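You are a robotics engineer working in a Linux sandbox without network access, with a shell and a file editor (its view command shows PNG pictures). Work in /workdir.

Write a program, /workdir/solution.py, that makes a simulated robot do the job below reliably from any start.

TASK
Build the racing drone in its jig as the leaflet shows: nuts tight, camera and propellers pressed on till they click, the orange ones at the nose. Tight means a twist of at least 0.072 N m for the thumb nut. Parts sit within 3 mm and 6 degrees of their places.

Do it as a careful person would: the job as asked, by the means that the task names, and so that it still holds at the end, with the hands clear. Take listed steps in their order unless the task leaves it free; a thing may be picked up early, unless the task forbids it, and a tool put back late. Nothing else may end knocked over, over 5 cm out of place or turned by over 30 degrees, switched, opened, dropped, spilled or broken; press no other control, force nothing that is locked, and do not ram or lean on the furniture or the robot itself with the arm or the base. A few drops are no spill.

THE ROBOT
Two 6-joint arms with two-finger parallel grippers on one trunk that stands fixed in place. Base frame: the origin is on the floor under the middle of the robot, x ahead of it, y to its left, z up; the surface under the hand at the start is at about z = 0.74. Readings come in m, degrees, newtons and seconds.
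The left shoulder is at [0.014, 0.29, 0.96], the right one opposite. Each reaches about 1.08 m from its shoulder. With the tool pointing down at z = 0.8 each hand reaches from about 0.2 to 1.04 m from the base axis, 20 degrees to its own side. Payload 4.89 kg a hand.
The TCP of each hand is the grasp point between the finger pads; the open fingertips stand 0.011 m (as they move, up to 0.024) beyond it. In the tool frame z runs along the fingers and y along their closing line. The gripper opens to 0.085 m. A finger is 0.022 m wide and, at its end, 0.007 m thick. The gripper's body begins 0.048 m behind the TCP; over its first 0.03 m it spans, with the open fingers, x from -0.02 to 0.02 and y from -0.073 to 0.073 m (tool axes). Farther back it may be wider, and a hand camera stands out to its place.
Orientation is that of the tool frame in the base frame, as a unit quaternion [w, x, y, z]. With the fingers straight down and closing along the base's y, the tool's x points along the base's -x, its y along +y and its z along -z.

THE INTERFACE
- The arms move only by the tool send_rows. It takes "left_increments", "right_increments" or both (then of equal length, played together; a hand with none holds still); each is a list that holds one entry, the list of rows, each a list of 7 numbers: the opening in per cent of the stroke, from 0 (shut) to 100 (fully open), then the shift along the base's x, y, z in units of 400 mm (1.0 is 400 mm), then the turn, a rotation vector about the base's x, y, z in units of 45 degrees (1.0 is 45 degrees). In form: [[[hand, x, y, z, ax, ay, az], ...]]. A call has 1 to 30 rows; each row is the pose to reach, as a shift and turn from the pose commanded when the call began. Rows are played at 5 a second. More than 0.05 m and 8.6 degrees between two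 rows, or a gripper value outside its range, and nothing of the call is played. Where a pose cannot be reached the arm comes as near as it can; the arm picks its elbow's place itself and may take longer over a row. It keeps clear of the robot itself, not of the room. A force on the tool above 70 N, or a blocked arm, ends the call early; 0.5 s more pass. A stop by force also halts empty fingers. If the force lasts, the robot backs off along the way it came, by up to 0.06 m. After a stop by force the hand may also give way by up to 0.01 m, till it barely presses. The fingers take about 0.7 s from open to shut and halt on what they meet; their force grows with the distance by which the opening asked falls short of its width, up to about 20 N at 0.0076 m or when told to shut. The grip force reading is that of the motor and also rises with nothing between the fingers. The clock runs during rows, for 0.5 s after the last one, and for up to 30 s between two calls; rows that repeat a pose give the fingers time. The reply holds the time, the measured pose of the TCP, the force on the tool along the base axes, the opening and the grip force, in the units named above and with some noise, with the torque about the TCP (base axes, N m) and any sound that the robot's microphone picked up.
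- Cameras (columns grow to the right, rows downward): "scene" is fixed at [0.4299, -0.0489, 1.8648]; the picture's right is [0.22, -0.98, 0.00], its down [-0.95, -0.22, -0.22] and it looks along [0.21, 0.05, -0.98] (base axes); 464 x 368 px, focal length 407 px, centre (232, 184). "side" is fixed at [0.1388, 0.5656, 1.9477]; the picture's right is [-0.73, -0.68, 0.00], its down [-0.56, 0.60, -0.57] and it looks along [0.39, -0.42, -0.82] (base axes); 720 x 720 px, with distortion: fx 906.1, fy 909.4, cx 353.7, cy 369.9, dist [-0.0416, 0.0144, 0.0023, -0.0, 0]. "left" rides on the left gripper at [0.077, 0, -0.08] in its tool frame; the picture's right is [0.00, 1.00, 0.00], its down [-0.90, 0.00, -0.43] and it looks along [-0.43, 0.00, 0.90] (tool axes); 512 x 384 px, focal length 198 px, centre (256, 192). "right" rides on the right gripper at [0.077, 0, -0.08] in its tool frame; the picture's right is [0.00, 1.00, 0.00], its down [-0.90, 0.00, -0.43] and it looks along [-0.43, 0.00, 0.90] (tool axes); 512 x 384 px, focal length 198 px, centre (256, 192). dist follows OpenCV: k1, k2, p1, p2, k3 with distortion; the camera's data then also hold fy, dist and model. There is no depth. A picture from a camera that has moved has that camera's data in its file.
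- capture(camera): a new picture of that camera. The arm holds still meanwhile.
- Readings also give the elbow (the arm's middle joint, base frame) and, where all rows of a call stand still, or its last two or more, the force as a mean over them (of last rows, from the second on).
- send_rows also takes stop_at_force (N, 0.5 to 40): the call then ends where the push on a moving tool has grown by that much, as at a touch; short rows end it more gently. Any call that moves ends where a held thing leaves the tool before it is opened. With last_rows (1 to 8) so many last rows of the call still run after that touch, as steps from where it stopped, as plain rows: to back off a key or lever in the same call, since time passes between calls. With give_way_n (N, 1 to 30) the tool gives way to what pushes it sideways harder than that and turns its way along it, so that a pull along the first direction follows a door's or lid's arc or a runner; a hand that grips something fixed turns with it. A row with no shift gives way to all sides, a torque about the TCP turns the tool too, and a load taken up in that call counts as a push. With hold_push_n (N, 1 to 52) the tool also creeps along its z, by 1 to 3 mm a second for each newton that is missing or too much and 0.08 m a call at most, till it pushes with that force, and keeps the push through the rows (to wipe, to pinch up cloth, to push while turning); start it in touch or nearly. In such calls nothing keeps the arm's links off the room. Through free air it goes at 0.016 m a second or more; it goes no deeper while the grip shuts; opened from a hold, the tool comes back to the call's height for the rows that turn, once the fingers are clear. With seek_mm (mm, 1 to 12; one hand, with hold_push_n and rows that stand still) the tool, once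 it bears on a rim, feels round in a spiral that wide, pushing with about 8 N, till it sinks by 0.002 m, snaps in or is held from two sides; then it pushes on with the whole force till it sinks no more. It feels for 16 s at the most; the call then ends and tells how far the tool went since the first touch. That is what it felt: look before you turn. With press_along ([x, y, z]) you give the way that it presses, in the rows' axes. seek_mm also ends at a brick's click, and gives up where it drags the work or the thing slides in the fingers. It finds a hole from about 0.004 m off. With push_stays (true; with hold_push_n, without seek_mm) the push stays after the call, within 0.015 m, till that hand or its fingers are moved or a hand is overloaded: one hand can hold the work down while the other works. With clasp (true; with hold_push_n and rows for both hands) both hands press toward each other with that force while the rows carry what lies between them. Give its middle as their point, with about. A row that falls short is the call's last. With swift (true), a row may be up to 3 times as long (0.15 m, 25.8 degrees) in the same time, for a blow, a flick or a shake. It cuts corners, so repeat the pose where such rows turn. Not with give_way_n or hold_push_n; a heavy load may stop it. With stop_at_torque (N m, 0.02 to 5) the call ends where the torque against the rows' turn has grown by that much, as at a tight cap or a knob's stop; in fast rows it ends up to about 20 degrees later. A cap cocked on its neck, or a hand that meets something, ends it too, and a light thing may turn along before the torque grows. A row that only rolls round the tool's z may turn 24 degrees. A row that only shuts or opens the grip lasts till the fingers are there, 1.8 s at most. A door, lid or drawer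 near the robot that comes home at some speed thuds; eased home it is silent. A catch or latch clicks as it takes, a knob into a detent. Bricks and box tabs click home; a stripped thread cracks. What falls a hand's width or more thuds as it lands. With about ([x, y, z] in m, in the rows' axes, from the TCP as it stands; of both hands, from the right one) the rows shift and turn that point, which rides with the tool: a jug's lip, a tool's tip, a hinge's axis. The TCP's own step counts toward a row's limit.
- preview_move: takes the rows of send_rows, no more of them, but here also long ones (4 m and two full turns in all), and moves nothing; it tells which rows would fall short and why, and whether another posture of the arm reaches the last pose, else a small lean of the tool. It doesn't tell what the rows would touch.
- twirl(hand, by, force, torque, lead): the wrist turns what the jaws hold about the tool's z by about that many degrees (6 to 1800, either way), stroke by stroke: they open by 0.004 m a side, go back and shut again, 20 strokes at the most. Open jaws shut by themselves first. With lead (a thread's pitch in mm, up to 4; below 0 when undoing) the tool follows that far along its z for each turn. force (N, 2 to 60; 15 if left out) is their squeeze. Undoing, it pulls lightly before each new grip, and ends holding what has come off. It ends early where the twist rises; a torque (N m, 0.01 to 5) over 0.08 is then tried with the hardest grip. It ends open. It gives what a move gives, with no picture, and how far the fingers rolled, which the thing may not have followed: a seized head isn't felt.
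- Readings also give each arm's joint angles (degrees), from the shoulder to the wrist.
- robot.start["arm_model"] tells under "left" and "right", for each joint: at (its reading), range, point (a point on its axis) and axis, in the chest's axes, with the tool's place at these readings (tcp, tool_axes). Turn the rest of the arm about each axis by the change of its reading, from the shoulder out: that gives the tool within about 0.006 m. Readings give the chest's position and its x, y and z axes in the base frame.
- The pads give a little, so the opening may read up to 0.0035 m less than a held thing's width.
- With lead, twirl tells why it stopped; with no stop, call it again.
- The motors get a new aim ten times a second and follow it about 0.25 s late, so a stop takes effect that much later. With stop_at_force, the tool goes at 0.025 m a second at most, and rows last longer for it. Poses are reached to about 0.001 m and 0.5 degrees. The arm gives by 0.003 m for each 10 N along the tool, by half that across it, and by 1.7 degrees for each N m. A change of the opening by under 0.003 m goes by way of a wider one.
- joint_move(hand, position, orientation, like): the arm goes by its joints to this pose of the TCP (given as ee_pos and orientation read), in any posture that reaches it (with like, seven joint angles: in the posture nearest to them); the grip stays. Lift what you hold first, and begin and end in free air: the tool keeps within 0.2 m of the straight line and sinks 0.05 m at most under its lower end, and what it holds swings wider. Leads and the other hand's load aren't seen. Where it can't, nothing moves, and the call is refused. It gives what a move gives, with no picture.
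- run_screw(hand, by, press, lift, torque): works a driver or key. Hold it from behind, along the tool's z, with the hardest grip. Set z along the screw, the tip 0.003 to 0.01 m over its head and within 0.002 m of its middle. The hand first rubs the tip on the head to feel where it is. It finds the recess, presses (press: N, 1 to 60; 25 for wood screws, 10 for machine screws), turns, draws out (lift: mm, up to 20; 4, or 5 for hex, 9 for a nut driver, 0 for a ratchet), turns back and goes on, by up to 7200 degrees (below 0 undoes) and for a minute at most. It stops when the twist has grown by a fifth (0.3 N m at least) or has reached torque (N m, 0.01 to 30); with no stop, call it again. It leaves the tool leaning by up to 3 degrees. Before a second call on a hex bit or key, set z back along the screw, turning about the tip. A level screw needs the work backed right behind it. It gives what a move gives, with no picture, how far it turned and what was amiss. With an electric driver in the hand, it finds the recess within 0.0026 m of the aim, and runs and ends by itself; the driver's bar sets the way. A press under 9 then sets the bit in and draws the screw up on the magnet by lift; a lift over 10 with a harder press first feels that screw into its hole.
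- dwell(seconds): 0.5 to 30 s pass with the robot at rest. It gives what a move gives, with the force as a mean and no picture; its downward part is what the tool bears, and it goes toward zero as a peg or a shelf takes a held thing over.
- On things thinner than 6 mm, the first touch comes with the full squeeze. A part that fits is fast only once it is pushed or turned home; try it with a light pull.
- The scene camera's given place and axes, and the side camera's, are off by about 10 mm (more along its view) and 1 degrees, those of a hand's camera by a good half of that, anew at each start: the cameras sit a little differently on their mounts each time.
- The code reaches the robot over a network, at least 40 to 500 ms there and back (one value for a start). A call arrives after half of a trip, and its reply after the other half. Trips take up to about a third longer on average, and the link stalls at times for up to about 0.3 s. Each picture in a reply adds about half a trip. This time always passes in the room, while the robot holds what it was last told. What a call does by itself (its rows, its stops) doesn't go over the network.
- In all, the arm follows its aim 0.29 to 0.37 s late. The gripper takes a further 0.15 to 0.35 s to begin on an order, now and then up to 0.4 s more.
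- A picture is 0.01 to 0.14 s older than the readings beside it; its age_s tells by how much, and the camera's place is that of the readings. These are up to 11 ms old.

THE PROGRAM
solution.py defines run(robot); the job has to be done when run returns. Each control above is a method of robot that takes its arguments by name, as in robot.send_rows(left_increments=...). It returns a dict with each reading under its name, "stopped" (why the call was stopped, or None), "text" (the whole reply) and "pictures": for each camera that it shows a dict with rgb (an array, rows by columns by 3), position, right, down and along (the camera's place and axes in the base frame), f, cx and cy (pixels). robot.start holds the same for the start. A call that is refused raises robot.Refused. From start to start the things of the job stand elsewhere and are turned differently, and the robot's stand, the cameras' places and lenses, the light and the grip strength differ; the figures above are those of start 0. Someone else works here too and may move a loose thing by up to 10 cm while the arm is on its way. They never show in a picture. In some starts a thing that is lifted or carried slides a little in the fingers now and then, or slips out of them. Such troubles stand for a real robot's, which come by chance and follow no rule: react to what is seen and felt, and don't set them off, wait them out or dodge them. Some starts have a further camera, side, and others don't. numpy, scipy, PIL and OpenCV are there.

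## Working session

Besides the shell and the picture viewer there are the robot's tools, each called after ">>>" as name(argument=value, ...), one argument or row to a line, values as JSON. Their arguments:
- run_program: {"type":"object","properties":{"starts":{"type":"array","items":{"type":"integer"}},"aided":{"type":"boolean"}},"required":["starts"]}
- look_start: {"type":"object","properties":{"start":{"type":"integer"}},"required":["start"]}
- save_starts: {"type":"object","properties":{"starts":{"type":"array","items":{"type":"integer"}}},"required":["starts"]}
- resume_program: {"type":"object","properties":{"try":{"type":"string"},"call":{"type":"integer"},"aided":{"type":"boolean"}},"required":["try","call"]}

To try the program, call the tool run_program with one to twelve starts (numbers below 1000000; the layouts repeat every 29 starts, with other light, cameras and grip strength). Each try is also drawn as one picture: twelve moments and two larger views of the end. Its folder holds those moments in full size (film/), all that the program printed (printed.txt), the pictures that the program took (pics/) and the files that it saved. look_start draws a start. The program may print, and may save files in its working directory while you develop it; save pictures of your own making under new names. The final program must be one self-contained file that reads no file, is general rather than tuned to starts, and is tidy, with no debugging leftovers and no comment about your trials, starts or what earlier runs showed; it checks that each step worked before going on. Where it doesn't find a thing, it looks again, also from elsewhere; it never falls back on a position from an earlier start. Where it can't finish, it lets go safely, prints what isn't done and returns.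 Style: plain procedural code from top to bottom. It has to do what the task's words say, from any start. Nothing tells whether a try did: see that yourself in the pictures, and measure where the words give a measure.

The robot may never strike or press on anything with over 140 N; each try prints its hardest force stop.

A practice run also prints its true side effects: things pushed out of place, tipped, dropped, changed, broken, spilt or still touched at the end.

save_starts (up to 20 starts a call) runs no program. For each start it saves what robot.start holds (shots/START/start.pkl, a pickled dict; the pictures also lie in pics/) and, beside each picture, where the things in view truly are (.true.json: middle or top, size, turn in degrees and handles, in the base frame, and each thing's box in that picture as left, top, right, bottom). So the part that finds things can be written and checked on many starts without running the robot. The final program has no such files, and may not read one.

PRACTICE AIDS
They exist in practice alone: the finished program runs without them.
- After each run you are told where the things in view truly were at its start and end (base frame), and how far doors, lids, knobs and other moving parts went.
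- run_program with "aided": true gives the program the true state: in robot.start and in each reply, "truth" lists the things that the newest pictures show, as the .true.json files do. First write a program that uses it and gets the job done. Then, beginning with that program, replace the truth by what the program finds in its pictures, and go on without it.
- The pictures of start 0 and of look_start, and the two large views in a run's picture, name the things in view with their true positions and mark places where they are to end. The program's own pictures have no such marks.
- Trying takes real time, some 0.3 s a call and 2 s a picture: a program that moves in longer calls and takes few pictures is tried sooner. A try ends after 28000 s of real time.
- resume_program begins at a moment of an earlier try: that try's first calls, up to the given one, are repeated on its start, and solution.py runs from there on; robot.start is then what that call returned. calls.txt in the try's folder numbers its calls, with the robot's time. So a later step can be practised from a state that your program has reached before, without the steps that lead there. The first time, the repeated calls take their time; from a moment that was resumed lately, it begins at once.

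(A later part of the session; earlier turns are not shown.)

```bash
cd /workdir; cat src/g_work.py
```

```text
# ---------------------------------------------------------------- picking a part up

def reconsider(pictures, part):
    """Takes a part to lie in another way, if the pictures that show it clearly bear that out better."""
    kind, clear = part["kind"], [picture for picture in pictures if in_clear_view(picture, part)]
    floor, middle, upward = corners_of(part)[:, 2].min() - W["table"], middle_of(part), part["frame"][2, :3]
    for rest, turn in rests_of(kind):
        if clear and rest[2, :3] @ upward < 0.9:
            frame = match(clear[0], SHAPES[kind], [(raised(rest, floor), turn)], middle, 10)[1]
            rival = measure(pictures, {"kind": kind, "frame": frame})
            print("  rival", np.r_[spin_and_tilt(part)], np.array([credit(picture, part) for picture in clear]), np.r_[spin_and_tilt(rival)], np.array([credit(picture, rival) for picture in clear]))  # dev
            if np.mean([credit(picture, rival) - credit(picture, part) for picture in clear]) > 0.05:
                part.update(rival)


def examine(pictures, part):
    """Measures a part from close by. Tells whether it lies as it was thought to."""
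    if not any(part is other for other in W["loose"]):
        return False
    shape, before, middle = SHAPES[part["kind"]], part["frame"], middle_of(part)
    if len(pictures) == 1:
        frames, spread = [turned(before, middle, (0, 0, yaw)) for yaw in ALL_ROUND], 10
    else:
        sight = middle - lens_at(pictures[0])[:3, 3]
        frames, spread = [pose(sight * rise / sight[2]) @ before for rise in (0, -9, -6, -3, 3, 6, 9, 12)], 0
    ways = [likeness(pictures[-1], shape, frame, spread) for frame in frames]
    part["frame"] = best_of((score + 0.1 * (number == 0), frame) for number, (score, frame) in enumerate(ways))[1]
    reconsider(pictures, measure(pictures, part))
    print("  examine", part["kind"], np.round([ways[0][0], max(way[0] for way in ways)], 2), xyz(part["frame"]), round(part["score"], 2), "moved", middle_of(part) - middle, "raw", round(part["raw"], 1))  # dev
    there = part["score"] > 0.3 * max(0.5, *(share_shown(picture, part) for picture in pictures))
    if not there:
        W["loose"] = without(W["loose"], part)
        take_stock(pictures[-1:])
    return there and length(middle_of(part) - middle) < 15 and apart(before, part["frame"])[1] < 20


def inspect(part):
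    """Measures a part anew, from two places close by. Tells whether it lies as it was thought to."""
    pictures, same = [], True
    for pitches in ((0, 15, 30), (30, 45)):
        tag("close " + part["kind"])  # dev
        if picture := view(middle_of(part), 170, pitches=pitches):
            pictures.append(picture)
            same &= examine(pictures, part)
    return same


def hunt(kind, *nears):
    """Looks over the bench for one more part of a kind, first round some places. Tells whether it found one."""
    places, listed = CELLS[::45, ::55][W["bare"][::45, ::55]], list(W["loose"])
    for place in [*nears, *places[length(places - nears[0][:2]).argsort()]]:
        tag("hunt " + kind)  # dev
        if picture := view(np.append(place[:2], W["table"]), 280):
            take_stock([picture])
        print("  hunt", kind, place, [(xyz(part["frame"]), spin_and_tilt(part), part["score"]) for part in without(of_kind(W["loose"], kind), *listed)])  # dev
        if without(of_kind(W["loose"], kind), *listed):
            return True
    return False


def drawn_back(hand, grip, height):
    """The pose at a height over a grip from which the fingers point at it, or else the one right above it."""
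    back = grip @ pose((0, 0, height / grip[2, 2]))
    return back if links_clear(hand, back) else raised(grip, height)


def beside(hand, tool, width, far):
    """A free pose to the near or the far side of another, for a second view of what lies under it."""
    sides = [tool @ pose((0, shift, 0)) for shift in (80, -80)]
    sides.sort(key=lambda side: apart(side, W["aim"][hand])[0], reverse=far)
    return next((side for side in sides if reachable(hand, side)
                 and not struck_by(apply(raised(side, -4), hand_points(width)), 11, None)), tool)


def reach_down(hand, grip, tolerance):
    """Lowers the open fingers round a part. Tells whether they got there."""
    glide(hand, raised(grip, 16), rest=0)
    touched = glide(hand, grip, step=4, stop_at_force=4)["stopped"]
    return not (touched and W["tool"][hand][2, 3] > grip[2, 3] + 1.5) and settle(hand, grip, tolerance)


def pick_up(move, attempt):
    """Looks at a part from two places, grips it and lifts it. Tells whether the hand holds it."""
    part, hand, width, hold = move["part"], move["hand"], move["width"], move["hold"]
    if not is_upright(part) and not inspect(part):
        return False
    above = overhead(drawn_back(hand, part["frame"] @ hold, 50), hand_points(width))
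    travel(hand, beside(hand, above, width, attempt % 3 == 2), width + OPENING)
    tag("A " + part["kind"])  # dev
    pictures = [look(hand)]
    take_stock(pictures)
    if not examine(pictures, part):
        return False
    travel(hand, drawn_back(hand, part["frame"] @ hold, 26))
    tag("B " + part["kind"])  # dev
    pictures.append(look(hand))
    if not examine(pictures, part):
        return False
    draw_relief()
    grip = part["frame"] @ hold
    if cost_of_pose(hand, grip, width, part)[0] > 100:
        print("  no room")  # dev
        return False
    if reach_down(hand, grip, 0.9):
        squeeze(hand, 0)
        say(hand, "shut")  # dev
        if (0.55 * width if move["rough"] else width - 3) < W["gap"][hand] < width + 3:
            slip = (inverse(grip) @ W["tool"][hand])[:3, 3]
            load = {**part, "hold": hold @ pose(slip * (1, 0, 1)), "width": W["gap"][hand]}
            W["load"][hand], W["loose"] = load, without(W["loose"], part)
            load["seen"] = seen_in_hand(hand, inverse(load["hold"]))[0]
            glide(hand, raised(W["aim"][hand], 10), step=5, rest=0)
            return True
        squeeze(hand, width + OPENING)
    say(hand, "grip failed")  # dev
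    part.setdefault("failures", []).append(hold)
    return False


def seen_in_hand(hand, before):
    """The load's pose in the tool's frame as a new picture shows it, and how many pixels that is from another pose."""
    tag("load " + W["load"][hand]["kind"])  # dev
    picture, shape = look(hand), SHAPES[W["load"][hand]["kind"]]
    tool = tool_at(picture)
    frame, _, met = fit([picture], shape, tool @ before, (2, 0.5, 2, 1, 4, 4), tool @ PINCH, spans=(7, 5, 3, 2, 2))
    points = edges_of(picture, shape, frame, lens_at(picture), 2)[0]
    shifts = length(pixels_of(picture, apply(frame, points)) - pixels_of(picture, apply(tool @ before, points)))
    change = inverse(PINCH) @ inverse(tool) @ frame @ inverse(before) @ PINCH  # dev
    print("  load", "seen" in W["load"][hand], change[:3, 3], turn_of(change), round(met, 2), "px", np.round(shifts.sum() / max(len(shifts), 1), 2))  # dev
    return inverse(tool) @ frame, shifts.mean() if met > 0.2 and len(shifts) else np.inf


def has_slid(hand):
    """Whether the load no longer sits in the fingers as it was gripped."""
    return seen_in_hand(hand, W["load"][hand]["seen"])[1] > 1.8


def still_holds(hand):
    """Whether a hand has its load. If it has lost it, the part is sought."""
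    load = W["load"][hand]
    if abs(W["gap"][hand] - load["width"]) <= 3:
        return True
    say(hand, "LOST")  # dev
    W["load"][hand], W["dropped"] = None, True
    squeeze(hand, 30)
    hunt(load["kind"], middle_of(load), W["tool"][hand][:3, 3])
    return False


# ---------------------------------------------------------------- putting a part down or on

def withdraw(hand, width):
    """Opens the fingers from a width and lifts them clear."""
    squeeze(hand, width + OPENING)
    glide(hand, raised(W["aim"][hand], 10), raised(W["aim"][hand], 40), step=15)


def let_go(hand, frame):
    """Lets go of the load. Gives the part as it should now stand."""
    load, W["load"][hand] = W["load"][hand], None
    withdraw(hand, load["width"])
    return {"kind": load["kind"], "frame": frame, "score": SURE}


def put_down(hand, goal, rest):
    """Lets go of the load on the table, at a pose from which it comes to rest at another one."""
    tool = goal @ W["load"][hand]["hold"]
    travel(hand, raised(tool, 18))
    if still_holds(hand):
        has_slid(hand)  # dev
        lower(hand, [(tool[2, 3] + 6, 3), (tool[2, 3] - 6, 1.5)], 2.5)
        say(hand, f"put down {W['tool'][hand][2, 3] - tool[2, 3]:.1f}")  # dev
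        W["loose"].append(let_go(hand, rest))
        tag("left " + W["loose"][-1]["kind"]); look(hand)  # dev


def set_aside(hand):
    """Stands the load on the handiest free spot, or else where it was taken from."""
    load = W["load"][hand]
    draw_relief()
    spots = free_spots({"kind": load["kind"], "frame": W["tool"][hand] @ inverse(load["hold"])})
    goals = [spot @ tipped(load["kind"], 0, 0) for spot in sum(spots, [])]
    costs = [cost_of_pose(hand, goal @ load["hold"], round(load["width"]), None)[0]
             + cost_of_going(hand, goal @ load["hold"]) for goal in goals]
    goal = goals[np.argmin(costs)] if np.isfinite(costs).any() else load["frame"]
    put_down(hand, goal, goal)


SEATING = {  # heights over the seat: where a part meets its stud or socket, where that guides it, and where it rests
    "arm": (48, 20, 0), "speed controller": (24, 19, 0), "flight controller": (15, 10, 0), "camera": (7.5, 4, 0),
    "standoff": (42, 33, 0), "top plate": (12, 7, 0), "nut": (8.5, 6.5, 3.3),
    **dict.fromkeys(PROPELLERS, (9, 4, 0)),
}
STROKE = 320  # how far the wrist turns a nut at one go


def slip_on(hand, goal):
    """Lowers the load over its studs or into its socket, feeling for them where it bears on a rim.
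    Tells whether it has gone onto them."""
    (entry, guided, rest), level = SEATING[W["load"][hand]["kind"]], goal[2, 3]
    settle(hand, raised(goal, entry + 4), 0.4 if entry < 10 else 0.7)
    say(hand, "settled")  # dev
    touched = lower(hand, [(level + entry - 3, 1), (level + rest + 3, 3), (level + rest - 4, 1)])
    height = W["tool"][hand][2, 3] - level
    say(hand, f"touch {height - rest:.1f} side {W['tool'][hand][:2, 3] - goal[:2, 3]}")  # dev
    for _ in range(3):
        if height < rest + 1.6 or abs(W["gap"][hand] - W["load"][hand]["width"]) > 3:
            break
        play(hand, [W["aim"][hand]] * 3, hold_push_n=6, seek_mm=3, press_along=[0, 0, -1])
        before, height = height, W["tool"][hand][2, 3] - level
        say(hand, f"seek {height - rest:.1f} side {W['tool'][hand][:2, 3] - goal[:2, 3]}")  # dev
        if height > before - 1.5:
            break
    return touched and rest - 2.5 < height < guided


def clicks(kind):
    return kind == "camera" or kind in PROPELLERS


def press_home(hand):
    """Presses the load down, harder each time, until it clicks. Tells whether it did."""
    for force in (10, 18, 26):
        if "snap" not in W["heard"] and "click" not in W["heard"]:
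            lower(hand, [(W["tool"][hand][2, 3] - 5 - force / 3, 1)], force)
            say(hand, f"press {force}")  # dev
    return "snap" in W["heard"] or "click" in W["heard"]


def run_down(hand, strokes):
    """Turns a nut down its stud with a light grip, for some strokes or until it resists. The tool sinks faster than
    the nut, lest the thread lift the frame. Tells whether the nut is between the fingers."""
    for _ in range(strokes):
        start = W["aim"][hand]
        back = 160 - posture(hand, start)["pan"] * SIDE[hand] - unwound_yaw(hand, start)
        rows = [[gap / 0.85, 0, 0, yaw / STROKE / 400, 0, 0, yaw / 45]
                for gap, first, last in ((20, 0, back), (10.5, back, back - STROKE))
                for yaw in np.linspace(first, last, int(abs(last - first) / 23.9) + 2).tolist()]
        W["aim"][hand] = raised(turned(start, start[:3, 3], (0, 0, back - STROKE)), back / STROKE - 1)
        W["grip"][hand] = rows[-1][0]
        reply = note(W["robot"].send_rows(**{hand + "_increments": [rows]}, stop_at_torque=0.05))
        say(hand, f"stroke {W['tool'][hand][:3, 3]}")  # dev
        if reply["stopped"] or reply[hand + "_torque"][2] > 0.08 or W["gap"][hand] < 12:
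            break
    return W["gap"][hand] > 12


def start_nut(hand, goal):
    """Screws a nut on, to within a turn of tight. Tells whether the fingers turned it."""
    squeeze(hand, 20)
    glide(hand, hand_pose(raised(goal, 1.3)[:3, 3], yaw_and_lean(W["aim"][hand])[0]), rest=1)
    return run_down(hand, 6)


def shows(picture, part):
    """Whether a picture shows a part where it should be."""
    shape = SHAPES[part["kind"]]
    frame, _, met = fit([picture], shape, part["frame"], (2, 2, 0, 0, 0, 3))
    print("  seated", xyz(inverse(part["frame"]) @ frame), round(met, 2), round(likeness(picture, shape, frame)[0], 2))  # dev
    return max(likeness(picture, shape, frame)[0], met - 0.4) > 0.25 and apart(frame, part["frame"])[0] < 5


def sits(hand, part):
    """Whether a part is seen in its seat, from where the hand is or else from farther up."""
    tag("seated " + part["kind"])  # dev
    if shows(look(hand), part):
        return True
    tag("seated again")  # dev
    picture = view(middle_of(part), 190)
    return picture is not None and shows(picture, part)


def put_on(hand, seat, wary):
    """Puts the load in its seat. Tells whether the part is there. If not, it is a loose part again."""
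    kind, goal = W["load"][hand]["kind"], seat @ W["load"][hand]["hold"]
    hover = raised(goal, SEATING[kind][0] + 9)
    travel(hand, hover)
    if not still_holds(hand):
        return False
    W["heard"] = ""
    if (wary and has_slid(hand)) or not slip_on(hand, goal):
        say(hand, "NOT ON")  # dev
        if still_holds(hand):
            tag("not on"); look(hand)  # dev
            glide(hand, raised(W["aim"][hand], hover[2, 3] - W["aim"][hand][2, 3]), step=3, rest=0)
            set_aside(hand)
        return False
    fast = start_nut(hand, goal) if kind == "nut" else not clicks(kind) or press_home(hand)
    part = let_go(hand, seat)
    if not sits(hand, part):
        print("  NOT SEATED")  # dev
        return False
    if kind == "nut" and not fast:
        W["loose"].append({**part, "frame": raised(seat, SEATING[kind][2])})
        return False
    if not fast:
        W["faults"].append(f"the {kind} did not click")
    W["built"].append(part)
    return True


# ---------------------------------------------------------------- straight arms and tight nuts

MOTORS = [flat(0, 0, 0, yaw) @ flat(125, 0, 49.8) for yaw in (45, -45, 135, -135)]
TIGHT = 0.12  # N m


def motor_in(picture, seat):
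    """The pose of the motor that a picture shows at or near a seat, or None."""
    if picture is None:
        return None
    frame, _, met = fit([picture], WINDINGS, seat, (3, 3, 0, 0, 0, 0), spans=(8, 6, 4, 3, 2, 2))
    return frame if met > 0.5 else None


def look_at_drone():
    """The poses of the frame, which has some play in the jig, and of the motors, whose arms have some on the frame."""
    tag("drone")  # dev
    picture = view(apply(W["jig"], (0, 0, 50)), 212, yaw_of(W["jig"]) + np.arange(0, 360, 90), (12,))
    frame, _, met = fit([picture], NUTS, W["jig"], (3, 3, 0, 0, 0, 3)) if picture else (None, None, 0)
    motors = [motor_in(picture, W["jig"] @ seat) for seat in MOTORS]  # dev
    if picture: print("  drone", xyz(inverse(W["jig"]) @ frame)[[0, 1, 3]], round(met, 2), "rel", *(np.round([np.nan if m is None else (inverse(f @ seat) @ m)[1, 3] for m, seat in zip(motors, MOTORS)], 1) for f in (frame, W["jig"])))  # dev
    return frame if met > 0.4 else W["jig"], [motor_in(picture, W["jig"] @ seat) for seat in MOTORS]


def straddle(grips, width):
    """Brings the handiest hand's open fingers round a part of the drone. Gives that hand, or None."""
    draw_relief()
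    options = [(hand, grip) for hand, grip in product(HANDS, grips) if reachable(hand, grip)
               and not struck_by(apply(raised(grip, 16), hand_points(width)), 6, None)]
    for hand, grip in sorted(options, key=lambda option: cost_of_going(*option))[:2]:
        travel(hand, raised(grip, 20), width + OPENING)
        if reach_down(hand, grip, 0.5):
            return hand
        say(hand, "straddle failed")  # dev
        withdraw(hand, width)
    print("NO STRADDLE")  # dev
    return None


def straighten(base=None):
    """Centres between the fingers each motor that is off its place on a base, or else on the frame.
    Gives what a last look at the drone shows."""
    frame, motors = look_at_drone()
    for number, place in enumerate(MOTORS):
        seat = (frame if base is None else base) @ place
        if motors[number] is None or abs((inverse(seat) @ motors[number])[1, 3]) > 1.3:
            hand = straddle([seat @ hold_at(0, 28, -13, yaw, 0) for yaw in (0, 180)], 37)
            if hand:
                squeeze(hand, 27.5)
                say(hand, f"centred {number}")  # dev
                withdraw(hand, 37)
                frame, motors = look_at_drone()
    return frame, motors


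def tighten(seat):
    """Twists a nut tight. Tells whether the twist rose as far as it should."""
    hand, tight = straddle([raised(seat, 1.3) @ hold_at(0, 15, 2.5, yaw, 0) for yaw in ALL_ROUND], 15), False
    if hand and run_down(hand, 8):
        for _ in range(3):
            reply = note(W["robot"].twirl(hand=hand, by=720, force=15, torque=TIGHT, lead=0.5))
            W["aim"][hand] = W["tool"][hand]
            say(hand, "twirl")  # dev
            if reply["stopped"]:
                tight = "torque" in reply["stopped"]
                break
    if hand:
        withdraw(hand, 15)
    return tight


def clamp_frame():
    """Tightens the nuts crosswise. The first two fix the arms, so these are set straight before each of them."""
    for number, (x, y) in enumerate(CORNERS[::2] + CORNERS[1::2]):
        frame = (straighten() if number < 2 else look_at_drone())[0]
        if not any(tighten(frame @ flat(34 * x, 34 * y, 63.7)) for _ in range(2)):
            W["faults"].append("a nut is not tight")
    frame, motors = straighten(W["jig"])
    W["faults"] += ["an arm sits askew" for motor, place in zip(motors, MOTORS)
                    if motor is not None and apart(frame @ place, motor)[0] > 3]


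# ---------------------------------------------------------------- the job

def steps():
    """The leaflet's steps: the kind of part, and the poses that it may have in its seat."""
    jig = W["jig"]
    return ([("arm", [jig @ flat(0, 0, 24.7, yaw)]) for yaw in (-45, 45, -135, 135)]
            + [("speed controller", [jig @ flat(0, 0, 30.3)]), ("flight controller", [jig @ flat(0, 0, 39.5)]),
               ("camera", [jig @ flat(-50.8, 0, 24.8)])]
            + [("standoff", [jig @ flat(34 * x, 34 * y, 30.2, yaw) for yaw in ALL_ROUND]) for x, y in CORNERS]
            + [("top plate", [jig @ flat(0, 0, 60.5, yaw) for yaw in (0, 180)])]
            + [("nut", [jig @ flat(34 * x, 34 * y, 63.7, yaw) for yaw in ALL_ROUND]) for x, y in CORNERS]
            + [("teal propeller" if motor[0, 3] > 0 else "orange propeller",
                [jig @ motor @ flat(0, 0, 0, yaw) for yaw in (0, 180)]) for motor in MOTORS])


def on_motor(seats):
    """A propeller's seats, shifted to where a close look shows its motor."""
    tag("motor")  # dev
    motor = motor_in(view(seats[0][:3, 3], 150), seats[0])
    print("  motor", None if motor is None else (motor - seats[0])[:2, 3])  # dev
    return seats if motor is None else [pose((motor - seats[0])[:3, 3]) @ seat for seat in seats]


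def next_move(kind, seats):
    """The move that seats a part of a kind, or else one that makes way for it; and whether it is the former."""
    draw_relief()
    parts = of_kind(W["loose"], kind)
    move = best_move(parts, seats)
    final = move is not None
    for part in sorted(parts, key=lambda part: len(part.get("failures", []))):
        move = move or move_aside(part, seats)
    for depth in range(3 * (move is not None)):
        part = move["part"]
        others = move["in the way"] + crowding(part, part["frame"], 2, 10) + crowding(part, move["goal"], 5, 0)
        if not depth:
            others += [other for other in without(W["loose"], part) if floor_under(middle_of(other)) > W["table"]]
        clearing = next(filter(None, map(move_aside, others)), None)
        if clearing:
            move, final = clearing, False
    return move, final


def install(kind, seats):
    """Brings a part of a kind to its seat. Tells whether it is there."""
    near, misses = W["jig"][:3, 3], 0
    for attempt in range(14):
        move, final = next_move(kind, on_motor(seats) if kind in PROPELLERS else seats)
        if move is None:
            print("NO MOVE", [xyz(part["frame"]) for part in of_kind(W["loose"], kind)])  # dev
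            for part in of_kind(W["loose"], kind):
                inspect(part)
            if next_move(kind, seats)[0] or hunt(kind, near):
                continue
            return False
        hand, near = move["hand"], middle_of(move["part"])
        print("MOVE", move["part"]["kind"], hand, "final" if final else "aside", round(move["cost"]), xyz(move["part"]["frame"]), np.r_[spin_and_tilt(move["part"])], "tool", np.r_[yaw_and_lean(move["part"]["frame"] @ move["hold"])], "->", xyz(move["goal"]), np.r_[yaw_and_lean(move["goal"] @ move["hold"])])  # dev
        if not pick_up(move, attempt):
            continue
        if not final:
            put_down(hand, move["goal"], move["rest"])
        elif put_on(hand, move["goal"], misses % 3 < 2):
            return True
        near, misses = W["tool"][hand][:3, 3], misses + final
    return False


def prepare():
    """Finds the jig, sights in both cameras and takes stock of the bench."""
    if resumed():  # dev
        return True  # dev
    if not find_jig():
        return False
    round_jig, over_bench = [], []
    for hand in HANDS:
        tag("cal")  # dev
        round_jig += sight_in(hand)
        tag("survey")  # dev
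        over_bench += survey(hand)
        park(hand)
    take_stock(over_bench)
    map_bench(over_bench + round_jig)
    print("jig", xyz(W["jig"]), "stock", [(part["kind"], round(float(part["score"]), 2)) for part in W["loose"]])  # dev
    return len(W["sighted"]) == 2


def build():
    """Goes through the leaflet's steps, as far as it can."""
    for kind, seats in steps()[len(W["built"]):]:
        checkpoint()  # dev
        if not install(kind, seats):
            if skip(kind, seats):  # dev
                continue  # dev
            break
        if kind == "nut" and len(of_kind(W["built"], kind)) == len(CORNERS):
            clamp_frame()
    W["faults"] += [f"{kind} not put on" for kind, _ in steps()[len(W["built"]):]]


def run(robot):
    begin(robot)
    try:
        if prepare():
            build()
        else:
            W["faults"].append("nothing is built, as the jig could not be found and measured")
    except robot.Refused as refusal:
        W["faults"].append(f"all after the first {len(W['built'])} parts, as a move was refused: {refusal}")
    for hand in HANDS:
        W["aim"][hand] = W["tool"][hand]
        if W["load"][hand]:
            set_aside(hand)
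    for hand in HANDS:
        park(hand)
    print("Not done: " + "; ".join(W["faults"]) if W["faults"] else "The drone is built.")
```

```bash
cd /workdir; cat src/f_plan.py
```

```text
# ---------------------------------------------------------------- room to work

FIXED, OPENING, TRAVEL_HEIGHT = -1, 9.0, 88.0
MARGINS = ((1.5, np.inf), (3, 22), (6, 8), (11, 2))  # a sideways margin, and the cost of not having it


def draw_relief():
    """Maps the height of all that stands on the table, and which loose part is on top."""
    heights, owners = np.zeros(MAP_SIZE, np.float32), np.full(MAP_SIZE, FIXED, np.int16)
    things = known_things()
    solids = [(apply(thing["frame"], solid["corners"]), max(number - len(things) + len(W["loose"]), FIXED))
              for number, thing in enumerate(things) for solid in SHAPES[thing["kind"]]["solids"]]
    for corners, owner in sorted(solids, key=lambda solid: solid[0][:, 2].max()):
        outline = cv2.convexHull(np.rint(corners[:, 1::-1] - MAP_CORNER[::-1]).astype(np.int32))
        cv2.fillConvexPoly(heights, outline, corners[:, 2].max() - W["table"])
        cv2.fillConvexPoly(owners, outline, owner)
    owners[W["bench"] > heights] = FIXED
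    W.update(heights=np.maximum(heights, W["bench"]), owners=owners, drawn=list(W["loose"]), costs={})


def struck_by(points, margin, part):
    """The owners of all that reaches up to some points, within a sideways margin, but for one part."""
    cells = np.rint(points[:, :2] - MAP_CORNER).astype(int).clip(12, MAP_SIZE - 13)
    (first, left), (last, right) = cells.min(0) - 12, cells.max(0) + 13
    low = points[:, 2] - W["table"] - 0.3 < W["heights"][first:last, left:right].max()
    rows, columns = np.moveaxis(cells[low, None] + np.rint(margin * AROUND).astype(int), -1, 0)
    struck = W["heights"][rows, columns] > points[low, 2:] - W["table"] - 0.3
    return {owner for owner in np.unique(W["owners"][rows, columns][struck])
            if owner == FIXED or W["drawn"][owner] is not part}


@lru_cache(None)
def hand_points(width):
    """Points on the hand, both shut on a width and opened from it."""
    return np.vstack([skin_of(hand_shape(width + OPENING)), skin_of(shape_of(*hand_shape(width)["solids"][4::4]))])


def overhead(tool, points):
    """The pose above another one, in which points that ride on the tool are at travelling height."""
    return raised(tool, max(0, W["table"] + TRAVEL_HEIGHT - apply(tool, points)[:, 2].min()))


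def links_clear(hand, tool):
    """Whether the arm gets its tool to a pose with its links above the bench and the things on it."""
    balls = posture(hand, tool)["balls"] - np.append(MAP_CORNER, W["table"] + 55)
    undersides = np.linspace(balls[:-1], balls[1:], 8).reshape(-1, 3).astype(int)
    return reachable(hand, tool) and all(W["heights"][x - 50:x + 50, y - 50:y + 50].max(initial=0) < z
                                         for x, y, z in undersides if z < TRAVEL_HEIGHT)


def cost_of_pose(hand, tool, width, part):
    """What it costs to have the hand at a pose, and the loose parts that are in the way there."""
    key = hand, width, id(part), np.rint(tool * 20 + 0.01).astype(int).tobytes()
    if key not in W["costs"]:
        fits = abs(tool[2, 1]) < 0.1 and tool[2, 2] < -0.48  # the fingers shut level and lean by 60 degrees at most
        fits = fits and reachable(hand, raised(tool, TRAVEL_HEIGHT)) and links_clear(hand, tool)
        W["costs"][key] = cost_of_room(apply(tool, hand_points(width)), part) if fits else (np.inf, [])
    return W["costs"][key]


def cost_of_room(points, part):
    for margin, cost in MARGINS:
        owners = struck_by(points, margin, part)
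        if owners and cost == np.inf and FIXED not in owners:
            return 150 * len(owners), [W["drawn"][owner] for owner in owners]
        if owners:
            return cost, []
    return 0, []


def crowding(part, frame, margin, height):
    """The loose parts that would touch a part at a pose, higher up than a height."""
    points = apply(raised(frame, height), SKINS[part["kind"]])
    return [W["drawn"][owner] for owner in struck_by(points, 1, part) | struck_by(points, margin, part)
            if owner != FIXED]


def travel(hand, goal, gap=None):
    """Takes a hand up, across and down to a pose, round the leaflets, with the other hand out of its way."""
    for other in HANDS:
        if other != hand:
            park(other)
    draw_relief()
    load, points = W["load"][hand], hand_points(round(max(W["gap"][hand] - OPENING, 1)))[::3]
    if load:
        points = np.vstack([points, apply(inverse(load["hold"]), SKINS[load["kind"]][::3])])
    ends = [overhead(tool, points) for tool in (W["aim"][hand], goal)]
    for back in (0, 60, 120, 200):
        way = [ends[0], *(pose((-back, 0, 0)) @ end for end in ends if back), ends[1]]
        path = [tool for first, second in zip(way, way[1:]) for tool in line(hand, first, second, 20)]
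        if not any(struck_by(apply(raised(tool, -4), points), 3 if back else 8, None)
                   or not reachable(hand, tool) for tool in path[1:-2]):
            break
    else:
        way = ends
    stops = [tool for tool, before in zip(way + [goal], [W["aim"][hand]] + way) if max(apart(tool, before)) > 0.5]
    if stops or gap is not None:
        glide(hand, *stops, gap=gap)
    return apart(W["tool"][hand], goal)[0] < 10


def view(target, distance, yaws=range(-150, 180, 30), pitches=(0, 15, 30, 45)):
    """A picture of a place, from the handiest pose in reach. Gives None where there is no such pose."""
    draw_relief()
    options = []
    for hand, yaw, pitch in product(HANDS, yaws, pitches):
        tool = view_of(target, yaw, distance, pitch)
        if reachable(hand, tool):
            options.append((cost_of_going(hand, tool) + pitch, hand, tool))
    for _, hand, tool in sorted(options, key=lambda option: option[0]):
        if not struck_by(apply(raised(tool, -10), hand_points(76)), 11, None):
            return look(hand) if travel(hand, tool, 85) else None
    return None


# ---------------------------------------------------------------- choosing a grip

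ALL_ROUND, FINE_PITCHES, ROUGH_PITCHES = range(0, 360, 15), (0, 8, 16, -8, -16), range(-60, 61, 12)
GRIPS = {  # the place along the part, the width there, the height of the tips and the hand's yaws
    "arm": [(83, 16, 1.2, (0, 180))],
    "speed controller": [(0, 42, 1.0, (0, 180))],
    "flight controller": [(0, 38, 1.0, (0, 90, 180, 270))],
    "camera": [(0, 18, 10, (0, 180))],
    "standoff": [(0, 12, 20, ALL_ROUND)],
    "top plate": [(0, 36, 4.2, (0, 180)), (0, 40, 4.2, (90, 270))],
    "nut": [(0, 15, 2.5, ALL_ROUND)],
    **dict.fromkeys(PROPELLERS, [(0, 14, 9.5, range(0, 360, 30))]),
}
ROUGH_GRIPS = {"arm": [(125, 26, 11, ALL_ROUND)], "camera": [(-3, 30, 10, ALL_ROUND)]}  # only to shift a part
RIGHTING = {  # for a part that lies at a tilt: points to pinch, and tilts from which it falls upright when let go
    ("arm", 90): ([(125, 0, 20)], [35]),
    ("camera", 90): ([(0, 0, 14)], [22]),
    ("standoff", 90): ([(0, 0, 22), (0, 0, 8), (0, 7, 15), (0, -7, 15)], [0, 180]),
    ("nut", 90): ([(0, 0, 13), (0, 0, -3), (0, 7, 5), (0, -7, 5)], [35, 145]),
    **{(kind, 90): ([(0, 0, 21.5)], [35]) for kind in PROPELLERS},
    **{(kind, 180): ([(0, 0, 0)], [60]) for kind in PROPELLERS},
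}


@lru_cache(None)
def hold_at(along, width, height, yaw, pitch):
    """The tool's pose in a part's frame. Pitched fingers have their lower corner near the place of the grip."""
    slope = np.radians(pitch)
    ahead = 11 * np.cos(slope) * np.clip(pitch / 25, -0.7, 0.7)
    return (flat(along, 0, 0, yaw) @ pose((ahead, 0, height + 11 * abs(np.sin(slope))), (0, -pitch, 0)) @ DOWN
            @ pose((0, 0, -reach_of_tips(width))))


def cost_of_pitch(pitch):
    return abs(pitch) * (1.2 if pitch > 0 else 1.4)


@lru_cache(None)
def pinches(kind, spin, tilt):
    """The ways to hold a fallen part in which its widest place between the fingers is well within their pads."""
    rest, ways = tipped(kind, spin, tilt), []
    for point, yaw, pitch in product(RIGHTING[kind, tilt][0], (0, 90, 180, 270), ROUGH_PITCHES):
        tips = (inverse(rest) @ pose(apply(rest, point) * (1, 1, 0))
                @ hold_at(0, 14, 1.2, yaw, pitch) @ pose((0, 0, reach_of_tips(14))))
        x, y, z = apply(inverse(tips), SKINS[kind]).T
        inner, outer = (y[(np.abs(x) < 11.3 - margin) & (z < -margin)] for margin in (3, 0))
        if len(inner) and np.ptp(outer) < min(np.ptp(inner) + 2, 31):
            width, middle = round(np.ptp(outer)), (outer.min() + outer.max()) / 2
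            ways.append((cost_of_pitch(pitch), width, tips @ pose((0, middle, -reach_of_tips(width)))))
    return ways


def holds_on(part, rough):
    """The ways to hold a part as it lies: a cost, the width and the tool's pose in the part's frame."""
    kind = part["kind"]
    if not is_upright(part):
        return pinches(kind, *spin_and_tilt(part)) * rough
    pitches = ROUGH_PITCHES if rough else (0,) if kind == "nut" else FINE_PITCHES
    return [(cost_of_pitch(pitch) + 15 * number * rough, width, hold_at(along, width, height, yaw, pitch))
            for number, (along, width, height, yaws) in enumerate(GRIPS[kind] + ROUGH_GRIPS.get(kind, []) * rough)
            for yaw in yaws for pitch in pitches]


def cost_of_turning(hand, first, second):
    return abs(unwound_yaw(hand, first) - unwound_yaw(hand, second)) / 25


def cost_of_going(hand, tool):
    wrong_side = max(0, (W["jig"][1, 3] - tool[1, 3]) * SIDE[hand])
    return cost_of_turning(hand, W["aim"][hand], tool) + (apart(W["aim"][hand], tool)[0] + 5 * wrong_side) / 150


def cost_of_failures(part, hold):
    """A part that could not be gripped is tried last, and in another way."""
    return sum(10 + 25 * (apart(hold, failed)[1] < 50) for failed in part.get("failures", []))


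def best_move(parts, goals, rough=False):
    """The cheapest way to take one of some parts to one of some poses, or None."""
    starts = [(cost + cost_of_going(hand, part["frame"] @ hold) + cost_of_failures(part, hold), part, hand, width, hold)
              for part in parts for cost, width, hold in holds_on(part, rough) for hand in HANDS
              if reachable(hand, part["frame"] @ hold)]
    best = {"cost": np.inf}
    for cost, part, hand, width, hold in sorted(starts, key=lambda start: start[0]):
        if cost >= best["cost"]:
            break
        taking, first = cost_of_pose(hand, part["frame"] @ hold, width, part)
        for goal in goals if cost + taking < best["cost"] else []:
            leaving, second = cost_of_pose(hand, goal @ hold, width, part)
            total = cost + taking + leaving
            if total < best["cost"]:
                total += cost_of_turning(hand, part["frame"] @ hold, goal @ hold)
            if total < best["cost"]:
                best = {"cost": total, "part": part, "hand": hand, "width": width, "hold": hold, "goal": goal,
                        "rough": rough, "in the way": first + second}
    return best if "part" in best else None


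def free_spots(part):
    """Places on the bare table with room all round for a part, those near the jig first, each in many yaws."""
    empty = W["bare"] & (W["heights"].reshape(-1, CELL, W["bare"].shape[1], CELL).max((1, 3)) == 0)
    room = CELL * cv2.distanceTransform(empty.astype(np.uint8), cv2.DIST_L2, 5)
    places = CELLS[room > length(apply(tipped(part["kind"], 0, 0), SHAPES[part["kind"]]["corners"])[:, :2]).max() + 30]
    handy = (3 * W["jig"][:2, 3] + middle_of(part)[:2]) / 4 - (120, 0)
    spots = []
    while len(places) and len(spots) < 6:
        spots.append(places[length(places - handy).argmin()])
        places = places[length(places - spots[-1]) > 70]
    return [[flat(x, y, W["table"], yaw) for yaw in range(0, 360, 30)] for x, y in spots]


def to_free_spot(part, tilts, next_move_from=bool):
    """A move that lets go of a part on a free spot at one of some tilts, such that a further move can follow.
    At any other tilt than it had, the part comes to rest upright."""
    kind, (spin, lying) = part["kind"], spin_and_tilt(part)
    for spots, tilt in product(free_spots(part), tilts):
        goals = [spot @ tipped(kind, spin, tilt) for spot in spots]
        while move := best_move([part], goals, rough=True):
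            move["rest"] = move["goal"] @ inverse(tipped(kind, spin, tilt)) @ tipped(kind, spin, tilt * (tilt == lying))
            if next_move_from({"kind": kind, "frame": move["rest"]}):
                return move
            goals = without(goals, move["goal"])
    return None


def stand_up(part):
    return to_free_spot(part, RIGHTING[part["kind"], spin_and_tilt(part)[1]][1])


def move_aside(part, seats=None):
    """A move that takes a part to a free spot. One that stands goes where it can be taken to a seat from;
    one that has fallen over is stood up, or else laid where that can be done."""
    if is_upright(part):
        return to_free_spot(part, [0], lambda placed: not seats or best_move([placed], seats))
    return stand_up(part) or to_free_spot(part, [spin_and_tilt(part)[1]], stand_up)
```

```bash
cd /workdir; cat src/e_stock.py src/e_tilted.py
```

```text
# ---------------------------------------------------------------- what lies on the bench

LOOKS = {  # how many there are, the colours to seek and their area, and the range of the yaws that look different
    "top plate": (1, [(DARK,), (DARK, GREY)], 2000, 9000, 180),
    "arm": (4, [(DARK,), (DARK, GREY)], 700, 5000, 360),
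    "speed controller": (1, [(BLUE,)], 400, 2600, 360),
    "camera": (1, [(RED,)], 120, 1200, 360),
    "orange propeller": (2, [(ORANGE,)], 500, 2600, 180),
    "teal propeller": (2, [(TEAL,)], 500, 2600, 180),
    "standoff": (4, [(PURPLE,)], 35, 700, 1),
    "nut": (4, [(GOLD,)], 25, 420, 1),
    "flight controller": (1, [(GREEN, WHITE, GREY, DARK, OTHER)], 700, 2600, 360),
}
FALLEN = {  # how a part may lie after a fall: its spin about its axis, its tilt, and the range of the yaws again
    "arm": [(90, 90, 360), (-90, 90, 360)],
    "speed controller": [(0, 180, 360)],
    "flight controller": [(0, 180, 180)],
    "camera": [(0, 90, 360), (90, 90, 360), (-90, 90, 360), (0, 180, 360)],
    "standoff": [(0, 90, 180)],
    "nut": [(0, 90, 180)],
    **dict.fromkeys(PROPELLERS, [(90, 90, 360), (0, 180, 180)]),
}
ROUND = ("standoff", "nut")
BORES = {"standoff": (0, 29.6), "nut": (0, 9.4), **dict.fromkeys(PROPELLERS, (180, 0))}  # the tilt at which it shows
SURE = 0.55
CELL, MAP_CORNER, MAP_SIZE = 4, np.array([150, -900]), np.array([1200, 1800])
CELLS = np.moveaxis(np.mgrid[:MAP_SIZE[0]:CELL, :MAP_SIZE[1]:CELL], 0, -1) + MAP_CORNER + CELL / 2


def known_things():
    return [{"kind": "jig", "frame": W["jig"]}] + W["built"] + W["loose"]


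def corners_of(part):
    return apply(part["frame"], SHAPES[part["kind"]]["corners"])


def middle_of(part):
    return (corners_of(part).min(0) + corners_of(part).max(0)) / 2


@lru_cache(None)
def tipped(kind, spin, tilt):
    """The pose of a part on the floor with its middle over the origin, spun about its axis and tilted about y."""
    frame = pose(turn=(0, tilt, 0)) @ flat(0, 0, 0, spin)
    corners = apply(frame, SHAPES[kind]["corners"])
    return pose(-np.r_[(corners.min(0) + corners.max(0))[:2] / 2, corners[:, 2].min()]) @ frame


def spin_and_tilt(part):
    """The way of lying that a part is nearest to."""
    ways = [(0, 0), *(way[:2] for way in FALLEN.get(part["kind"], []))]
    return max(ways, key=lambda way: tipped(part["kind"], *way)[2, :3] @ part["frame"][2, :3])


def is_upright(part):
    return spin_and_tilt(part)[1] == 0


def rests_of(kind):
    """The ways a part may lie, with their ranges of yaw. Only standoffs topple unless something has been dropped."""
    fallen = FALLEN.get(kind, []) if W["dropped"] or kind == "standoff" else []
    return [(tipped(kind, spin, tilt), turn) for spin, tilt, turn in [(0, 0, LOOKS[kind][4]), *fallen]]


def floor_under(place):
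    """The height of the table at a place, or of the jig's plate."""
    return W["table"] + 7.8 * (np.abs(apply(inverse(W["jig"]), place)[:2]).max() < 107)


def disc(size):
    return cv2.getStructuringElement(cv2.MORPH_ELLIPSE, (size // 2 * 2 + 1,) * 2)


def broad(mask, width):
    """The cells of a map's mask that belong to patches at least so wide."""
    return cv2.morphologyEx(mask.astype(np.uint8), cv2.MORPH_OPEN, disc(width // CELL)) > 0


def silhouettes(picture, things, margin):
    mask = np.zeros(picture["colours"].shape, bool)
    for thing in things:
        mask |= covered(picture, SHAPES[thing["kind"]]["solids"], thing["frame"], margin)
    return mask


def plan_of(picture):
    """A picture's colours laid out on the table's map, with the known things marked."""
    colours = np.where(silhouettes(picture, known_things(), 2), KNOWN, picture["colours"])
    return colours_at({"colours": colours}, pixels_of(picture, np.insert(CELLS, 2, W["table"], axis=-1)))


def cell_of(place):
    return tuple(((place[:2] - MAP_CORNER).clip(0, MAP_SIZE - 1) // CELL).astype(int))


def share_shown(picture, part):
    return (colours_at(picture, pixels_of(picture, corners_of(part))) != UNSEEN).mean()


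def in_clear_view(picture, part):
    """Whether a picture looks steeply down on most of a part."""
    sight = middle_of(part) - lens_at(picture)[:3, 3]
    return share_shown(picture, part) > 0.8 and length(sight[:2]) < -0.8 * sight[2]


def measure(pictures, part, spans=(6, 4, 3, 2)):
    """Refines the pose of a part that rests on the table or on another thing, and rates it."""
    shape, middle = SHAPES[part["kind"]], middle_of(part)
    views = [picture for picture in pictures if share_shown(picture, part) > 0.6]
    views = sorted(views, key=lambda picture: length(lens_at(picture)[:3, 3] - middle))[:3] or pictures
    yaw = 0 if part["kind"] in ROUND and is_upright(part) else 10
    part["frame"] = fit(views, shape, part["frame"], (8, 8, 6 * (len(views) > 1), 0, 0, yaw), spans=spans)[0]
    height = corners_of(part)[:, 2].min() - floor_under(middle_of(part))
    part["raw"] = height  # dev
    if height < (1.7 if part["kind"] == "standoff" else 3.5):
        part["frame"] = fit(views, shape, raised(part["frame"], -height), (8, 8, 0, 0, 0, yaw), spans=(3, 2, 2))[0]
    part["score"] = np.mean(sorted(likeness(picture, shape, part["frame"])[0] for picture in views)[-2:])
    return part


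def bore_shown(picture, part):
    """How far a picture bears out a dark bore in a part's upper face, if it should have one there."""
    tilt, height = BORES.get(part["kind"], (None, None))
    if tilt != spin_and_tilt(part)[1]:
        return 0.0
    rings = [pixels_of(picture, apply(part["frame"], np.insert(radius * AROUND, 2, height, axis=1)))
             for radius in (0.7, 4.5)]
    bore, rim = (map_coordinates(picture["rgb"].max(2), ring.T[::-1], order=1) for ring in rings)
    return np.clip(0.75 - bore.min() / (np.median(rim) + 1), -0.3, 0.3)


def credit(picture, part):
    """How well a picture bears out the way a part is thought to lie: by its colours, its outline and its bore."""
    shape = SHAPES[part["kind"]]
    frame, _, met = fit([picture], shape, part["frame"], (2, 2, 0, 0, 0, 3), spans=(2, 2))
    return likeness(picture, shape, frame)[0] + met + bore_shown(picture, {**part, "frame": frame})


def take_stock(pictures):
    """Brings the list of loose parts up to date with new pictures."""
    for picture in pictures:
        W["loose"] = [part for part in W["loose"] if not in_clear_view(picture, part)
                      or likeness(picture, SHAPES[part["kind"]], part["frame"], 4)[0] > 0.15]
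    for picture in pictures:
        picture["backdrop"] = broad(~np.isin(plan_of(picture), (TABLE, KNOWN)), 70)
    for kind, (count, seeds, least, most, _) in LOOKS.items():
        count -= len(of_kind(W["built"], kind))
        for seed, picture in product(seeds, pictures):
            if not count or (GREY in seed and len(of_kind(W["loose"], kind)) >= count):
                break
            sharing = [thing for thing in known_things() if np.isin(seed, SHAPES[thing["kind"]]["colours"]).any()]
            mask = np.isin(picture["colours"], seed) & ~silhouettes(picture, sharing, 3)
            for place in blobs_of(picture, mask, least, most):
                if not picture["backdrop"][cell_of(place)]:
                    consider(pictures, kind, readings(picture, kind, place, most ** 0.5 / 2.5))
        ranked = sorted(of_kind(W["loose"], kind), key=lambda part: -part["score"])
        W["loose"] = without(W["loose"], *(part for part in ranked[count:] if part["score"] < SURE or not count))


def readings(picture, kind, place, spread):
    """The poses of a part, on the table or on the jig's plate, that would explain a patch seen at a place."""
    frames = []
    for (rest, turn), floor in product(rests_of(kind), {floor_under(place + (20 * x, 20 * y, 0)) for x, y in CORNERS}):
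        near = point_at(picture, pixels_of(picture, place), floor + 8)
        score, frame = match(picture, SHAPES[kind], [(raised(rest, floor - W["table"]), turn)], near, spread)
        if score > 0.25 and floor_under(middle_of({"kind": kind, "frame": frame})) == floor:
            frames.append(frame)
    return [frame for frame in frames if stands_out(picture, kind, frame)]


def stands_out(picture, kind, frame):
    """Whether a match has a colour of its own, or the table or known things all round it."""
    solids = SHAPES[kind]["solids"]
    ring = covered(picture, solids, frame, 6) & ~covered(picture, solids, frame, 3)
    ring &= ~silhouettes(picture, known_things(), 2) & (picture["colours"] != UNSEEN)
    return solids[0]["colour"] in (RED, TEAL, PURPLE) or (picture["colours"][ring] != TABLE).sum() <= 0.25 * ring.sum()


def consider(pictures, kind, frames):
    """Lists the best of some matches of one patch, if it bears measuring and beats what is listed at that place."""
    if frames:
        part = max((measure(pictures, {"kind": kind, "frame": frame}) for frame in frames),
                   key=lambda part: part["score"])
        rivals = [other for other in of_kind(W["loose"], kind) if length(middle_of(other) - middle_of(part)) < 14]
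        if part["score"] > max([0.27] + [other["score"] for other in rivals]):
            W["loose"] = without(W["loose"], *rivals) + [part]


def of_kind(things, kind):
    return [thing for thing in things if thing["kind"] == kind]


def without(things, *others):
    return [thing for thing in things if not any(thing is other for other in others)]


def map_bench(pictures):
    """Maps the heights of all that is no part: low clutter, the tray, the leaning leaflets and the walls."""
    plans = np.array([plan_of(picture) for picture in pictures])
    _, patches, stats, _ = cv2.connectedComponentsWithStats((plans == TABLE).any(0).astype(np.uint8))
    W["bare"] = bare = patches == 1 + stats[1:, cv2.CC_STAT_AREA].argmax()
    taken = ~bare & ((~np.isin(plans, (KNOWN, UNSEEN))).sum(0) >= (plans == KNOWN).sum(0))
    tall, depth = broad(taken & ~broad((plans == RED).any(0), 50), 90), np.zeros(bare.shape)
    for row in range(np.argmax(bare.sum(1) > 100) + 10, len(depth)):
        depth[row] = (depth[row - 1] + CELL) * (tall[max(row - 10, 0):row + 10].any(0) & taken[row])
    heights = np.maximum(12 * broad(taken, 8), 35 * (broad(taken, 70) & (depth == 0)))
    heights = np.maximum(heights, cv2.dilate(np.minimum(1.8 * depth, 300), disc(3)))
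    W["bench"] = np.kron(heights, np.ones((CELL, CELL))).astype(np.float32)
    for hand in HANDS:
        W["wall"][hand] = np.percentile((bare * CELLS[..., 1] * SIDE[hand]).max(1)[bare.any(1)], 85)


# ---------------------------------------------------------------- a part that lies anyhow

@lru_cache(None)
def patches_of(kind):
    """Patches of equal size on a part, as seen along its axes: their places, the ways they face and their colours."""
    shape = SHAPES[kind]
    low, high = shape["corners"].min(0), shape["corners"].max(0)
    step, patches = np.sqrt((high - low) @ np.roll(high - low, 1) / 220), []
    for normal in np.vstack([np.eye(3), -np.eye(3)]):
        counts = np.where(normal, 1, np.ceil((high - low) / step)).astype(int)
        eye = (low + high) / 2 + 2000 * normal
        rays = unit(low + (np.argwhere(np.ones(counts)) + 0.5) / counts * (high - low) - eye)
        patches += [(eye + depth * ray, normal, colour) for ray, depth, colour in zip(rays, *cast(shape, eye, rays))
                    if np.isfinite(depth)]
    return [np.array(column) for column in zip(*patches)]


def news_in(picture, kind):
    """For each of a part's colours, how much better it explains each pixel than the table or the known things do."""
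    expected = np.full(picture["colours"].shape, TABLE, np.uint8)
    solids = [(apply(thing["frame"], solid["corners"]), solid["colour"])
              for thing in known_things() for solid in SHAPES[thing["kind"]]["solids"]]
    for corners, colour in sorted(solids, key=lambda solid: solid[0][:, 2].max()):
        outline = np.rint(pixels_of(picture, corners).clip(-5000, 5000)).astype(np.int32)
        cv2.fillConvexPoly(expected, cv2.convexHull(outline), int(colour))
    seen, known = picture["colours"], (picture["colours"] == TABLE).astype(np.float32)
    for colour in np.setdiff1d(expected, TABLE):
        known = np.maximum(known, cv2.dilate((expected == colour).astype(np.uint8), disc(5)) * votes_for(colour)[seen])
    news = np.zeros((KNOWN, *seen.shape), np.float32)
    for colour in set(SHAPES[kind]["colours"]):
        votes = votes_for(colour)[seen]
        news[colour] = np.where(votes < 0, np.where(expected == TABLE, votes, -0.3), (votes - known).clip(0))
    return news


def gains_of(pictures, news, kind, turns, middles):
    """How many patches of news a part explains in each of many poses, less those it contradicts; and how many show."""
    points, normals, colours = patches_of(kind)
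    placed = (points - points.mean(0)) @ turns.swapaxes(1, 2) + middles[:, None]
    gains, shown = -np.clip(W["table"] - placed[..., 2], 0, 3).sum(1) / 3, 0
    for picture, maps in zip(pictures, news):
        facing = (np.einsum("nij,ni->nj", turns, unit(lens_at(picture)[:3, 3] - middles)) @ normals.T).clip(0)
        numbers, patches = np.nonzero(facing)
        columns, rows = pixels_of(picture, placed[numbers, patches]).T
        votes = map_coordinates(maps, [colours[patches], rows, columns], order=0) * facing[numbers, patches]
        gains, shown = gains + np.bincount(numbers, votes, len(turns)), shown + facing.sum(1)
    return gains, shown


def best_pose(pictures, news, kind, rest, places):
    """The pose that best explains the news, bred from many that touch some places and lie about as at a rest.
    The news come blurred in several degrees, the finest last."""
    random, points = np.random.default_rng(0), patches_of(kind)[0]
    offsets, count = points - points.mean(0), len(places)
    levers = np.array([length(np.cross(offsets, axis)).max() for axis in np.eye(3)]).clip(12)
    turns = (Rotation.from_rotvec(random.normal(0, 0.2, (count, 3))).as_matrix()
             @ Rotation.from_rotvec(random.uniform(0, 2 * np.pi, (count, 1)) * UP).as_matrix() @ rest[:3, :3])
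    middles = places - np.einsum("nij,nj->ni", turns, random.choice(offsets, count))
    for number, noise in enumerate(np.geomspace(6, 0.5, 15)):
        gains = gains_of(pictures, news[number // 5], kind, turns, middles)[0].reshape(count, -1)
        best = (np.arange(count) * gains.shape[1] + gains.argmax(1))[np.argsort(-gains.max(1))]
        count = int(40 * 0.75 ** number) + 1
        steps = random.normal(0, noise, (count, 24 + 8 * number, 6)) * np.linspace(0, 1, 24 + 8 * number)[:, None]
        best, steps = best[:count].repeat(steps.shape[1]), steps.reshape(-1, 6)
        turns = turns[best] @ Rotation.from_rotvec(1.5 * steps[:, 3:] / levers).as_matrix()
        middles = middles[best] + steps[:, :3]
    return pose(middles[0], turn_of(turns[0])) @ pose(-points.mean(0))


def rated(pictures, news, kind, frame, askew):
    """A part at about a pose, either askew or resting flat on the floor there, fitted to pictures and rated."""
    if kind in ROUND:
        frame = frame @ flat(0, 0, 0, np.degrees(np.arctan2(-frame[2, 1], -frame[2, 0])))
    part = {"kind": kind, "frame": frame, "askew": askew}
    rest, middle = tipped(kind, *spin_and_tilt(part)), middle_of(part)
    if not askew:
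        frame = flat(*middle[:2], floor_under(middle), yaw_of(frame @ inverse(rest))) @ rest
    frame, _, met = fit(pictures, SHAPES[kind], frame, (2, 2, 2 * askew, 6 * askew, 6 * askew, 6), spans=(3, 2, 2))
    gain, shown = gains_of(pictures, news, kind, frame[None, :3, :3], apply(frame, patches_of(kind)[0].mean(0))[None])
    part.update(frame=frame, score=min(gain[0] / shown[0], met))
    part["rating"] = (gain[0] / shown[0] + met + np.mean([bore_shown(picture, part) for picture in pictures])
                      + 0.08 * (not askew) + 0.3 * frame[2, :3] @ rest[2, :3])
    part["met"] = met  # dev
    return part


def locate(pictures, kind, near):
    """The part of a kind that pictures from several sides show near a place, however it lies and on whatever."""
    news = [news_in(picture, kind) for picture in pictures]
    room = np.mgrid[-51:52:3, -51:52:3, 1:85:3].reshape(3, -1).T + np.append(near[:2], W["table"])
    support = sum(map_coordinates(maps.max(0), pixels_of(picture, room).T[::-1], order=0)
                  for picture, maps in zip(pictures, news)).astype(float) ** 6 + 1e-9
    places = np.random.default_rng(0).choice(room, 3000, p=support / support.sum())
    news = [[np.array([cv2.GaussianBlur(image, (0, 0), blur) for image in maps]) for maps in news]
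            for blur in (2.5, 1.4, 0.8)]
    frames = [best_pose(pictures, news, kind, rest, places) for rest, _ in rests_of(kind)]
    parts = [rated(pictures, news[-1], kind, frame, askew) for frame in frames for askew in (False, True)]
    W["rated"] = parts  # dev
    return max(parts, key=lambda part: part["rating"])
```

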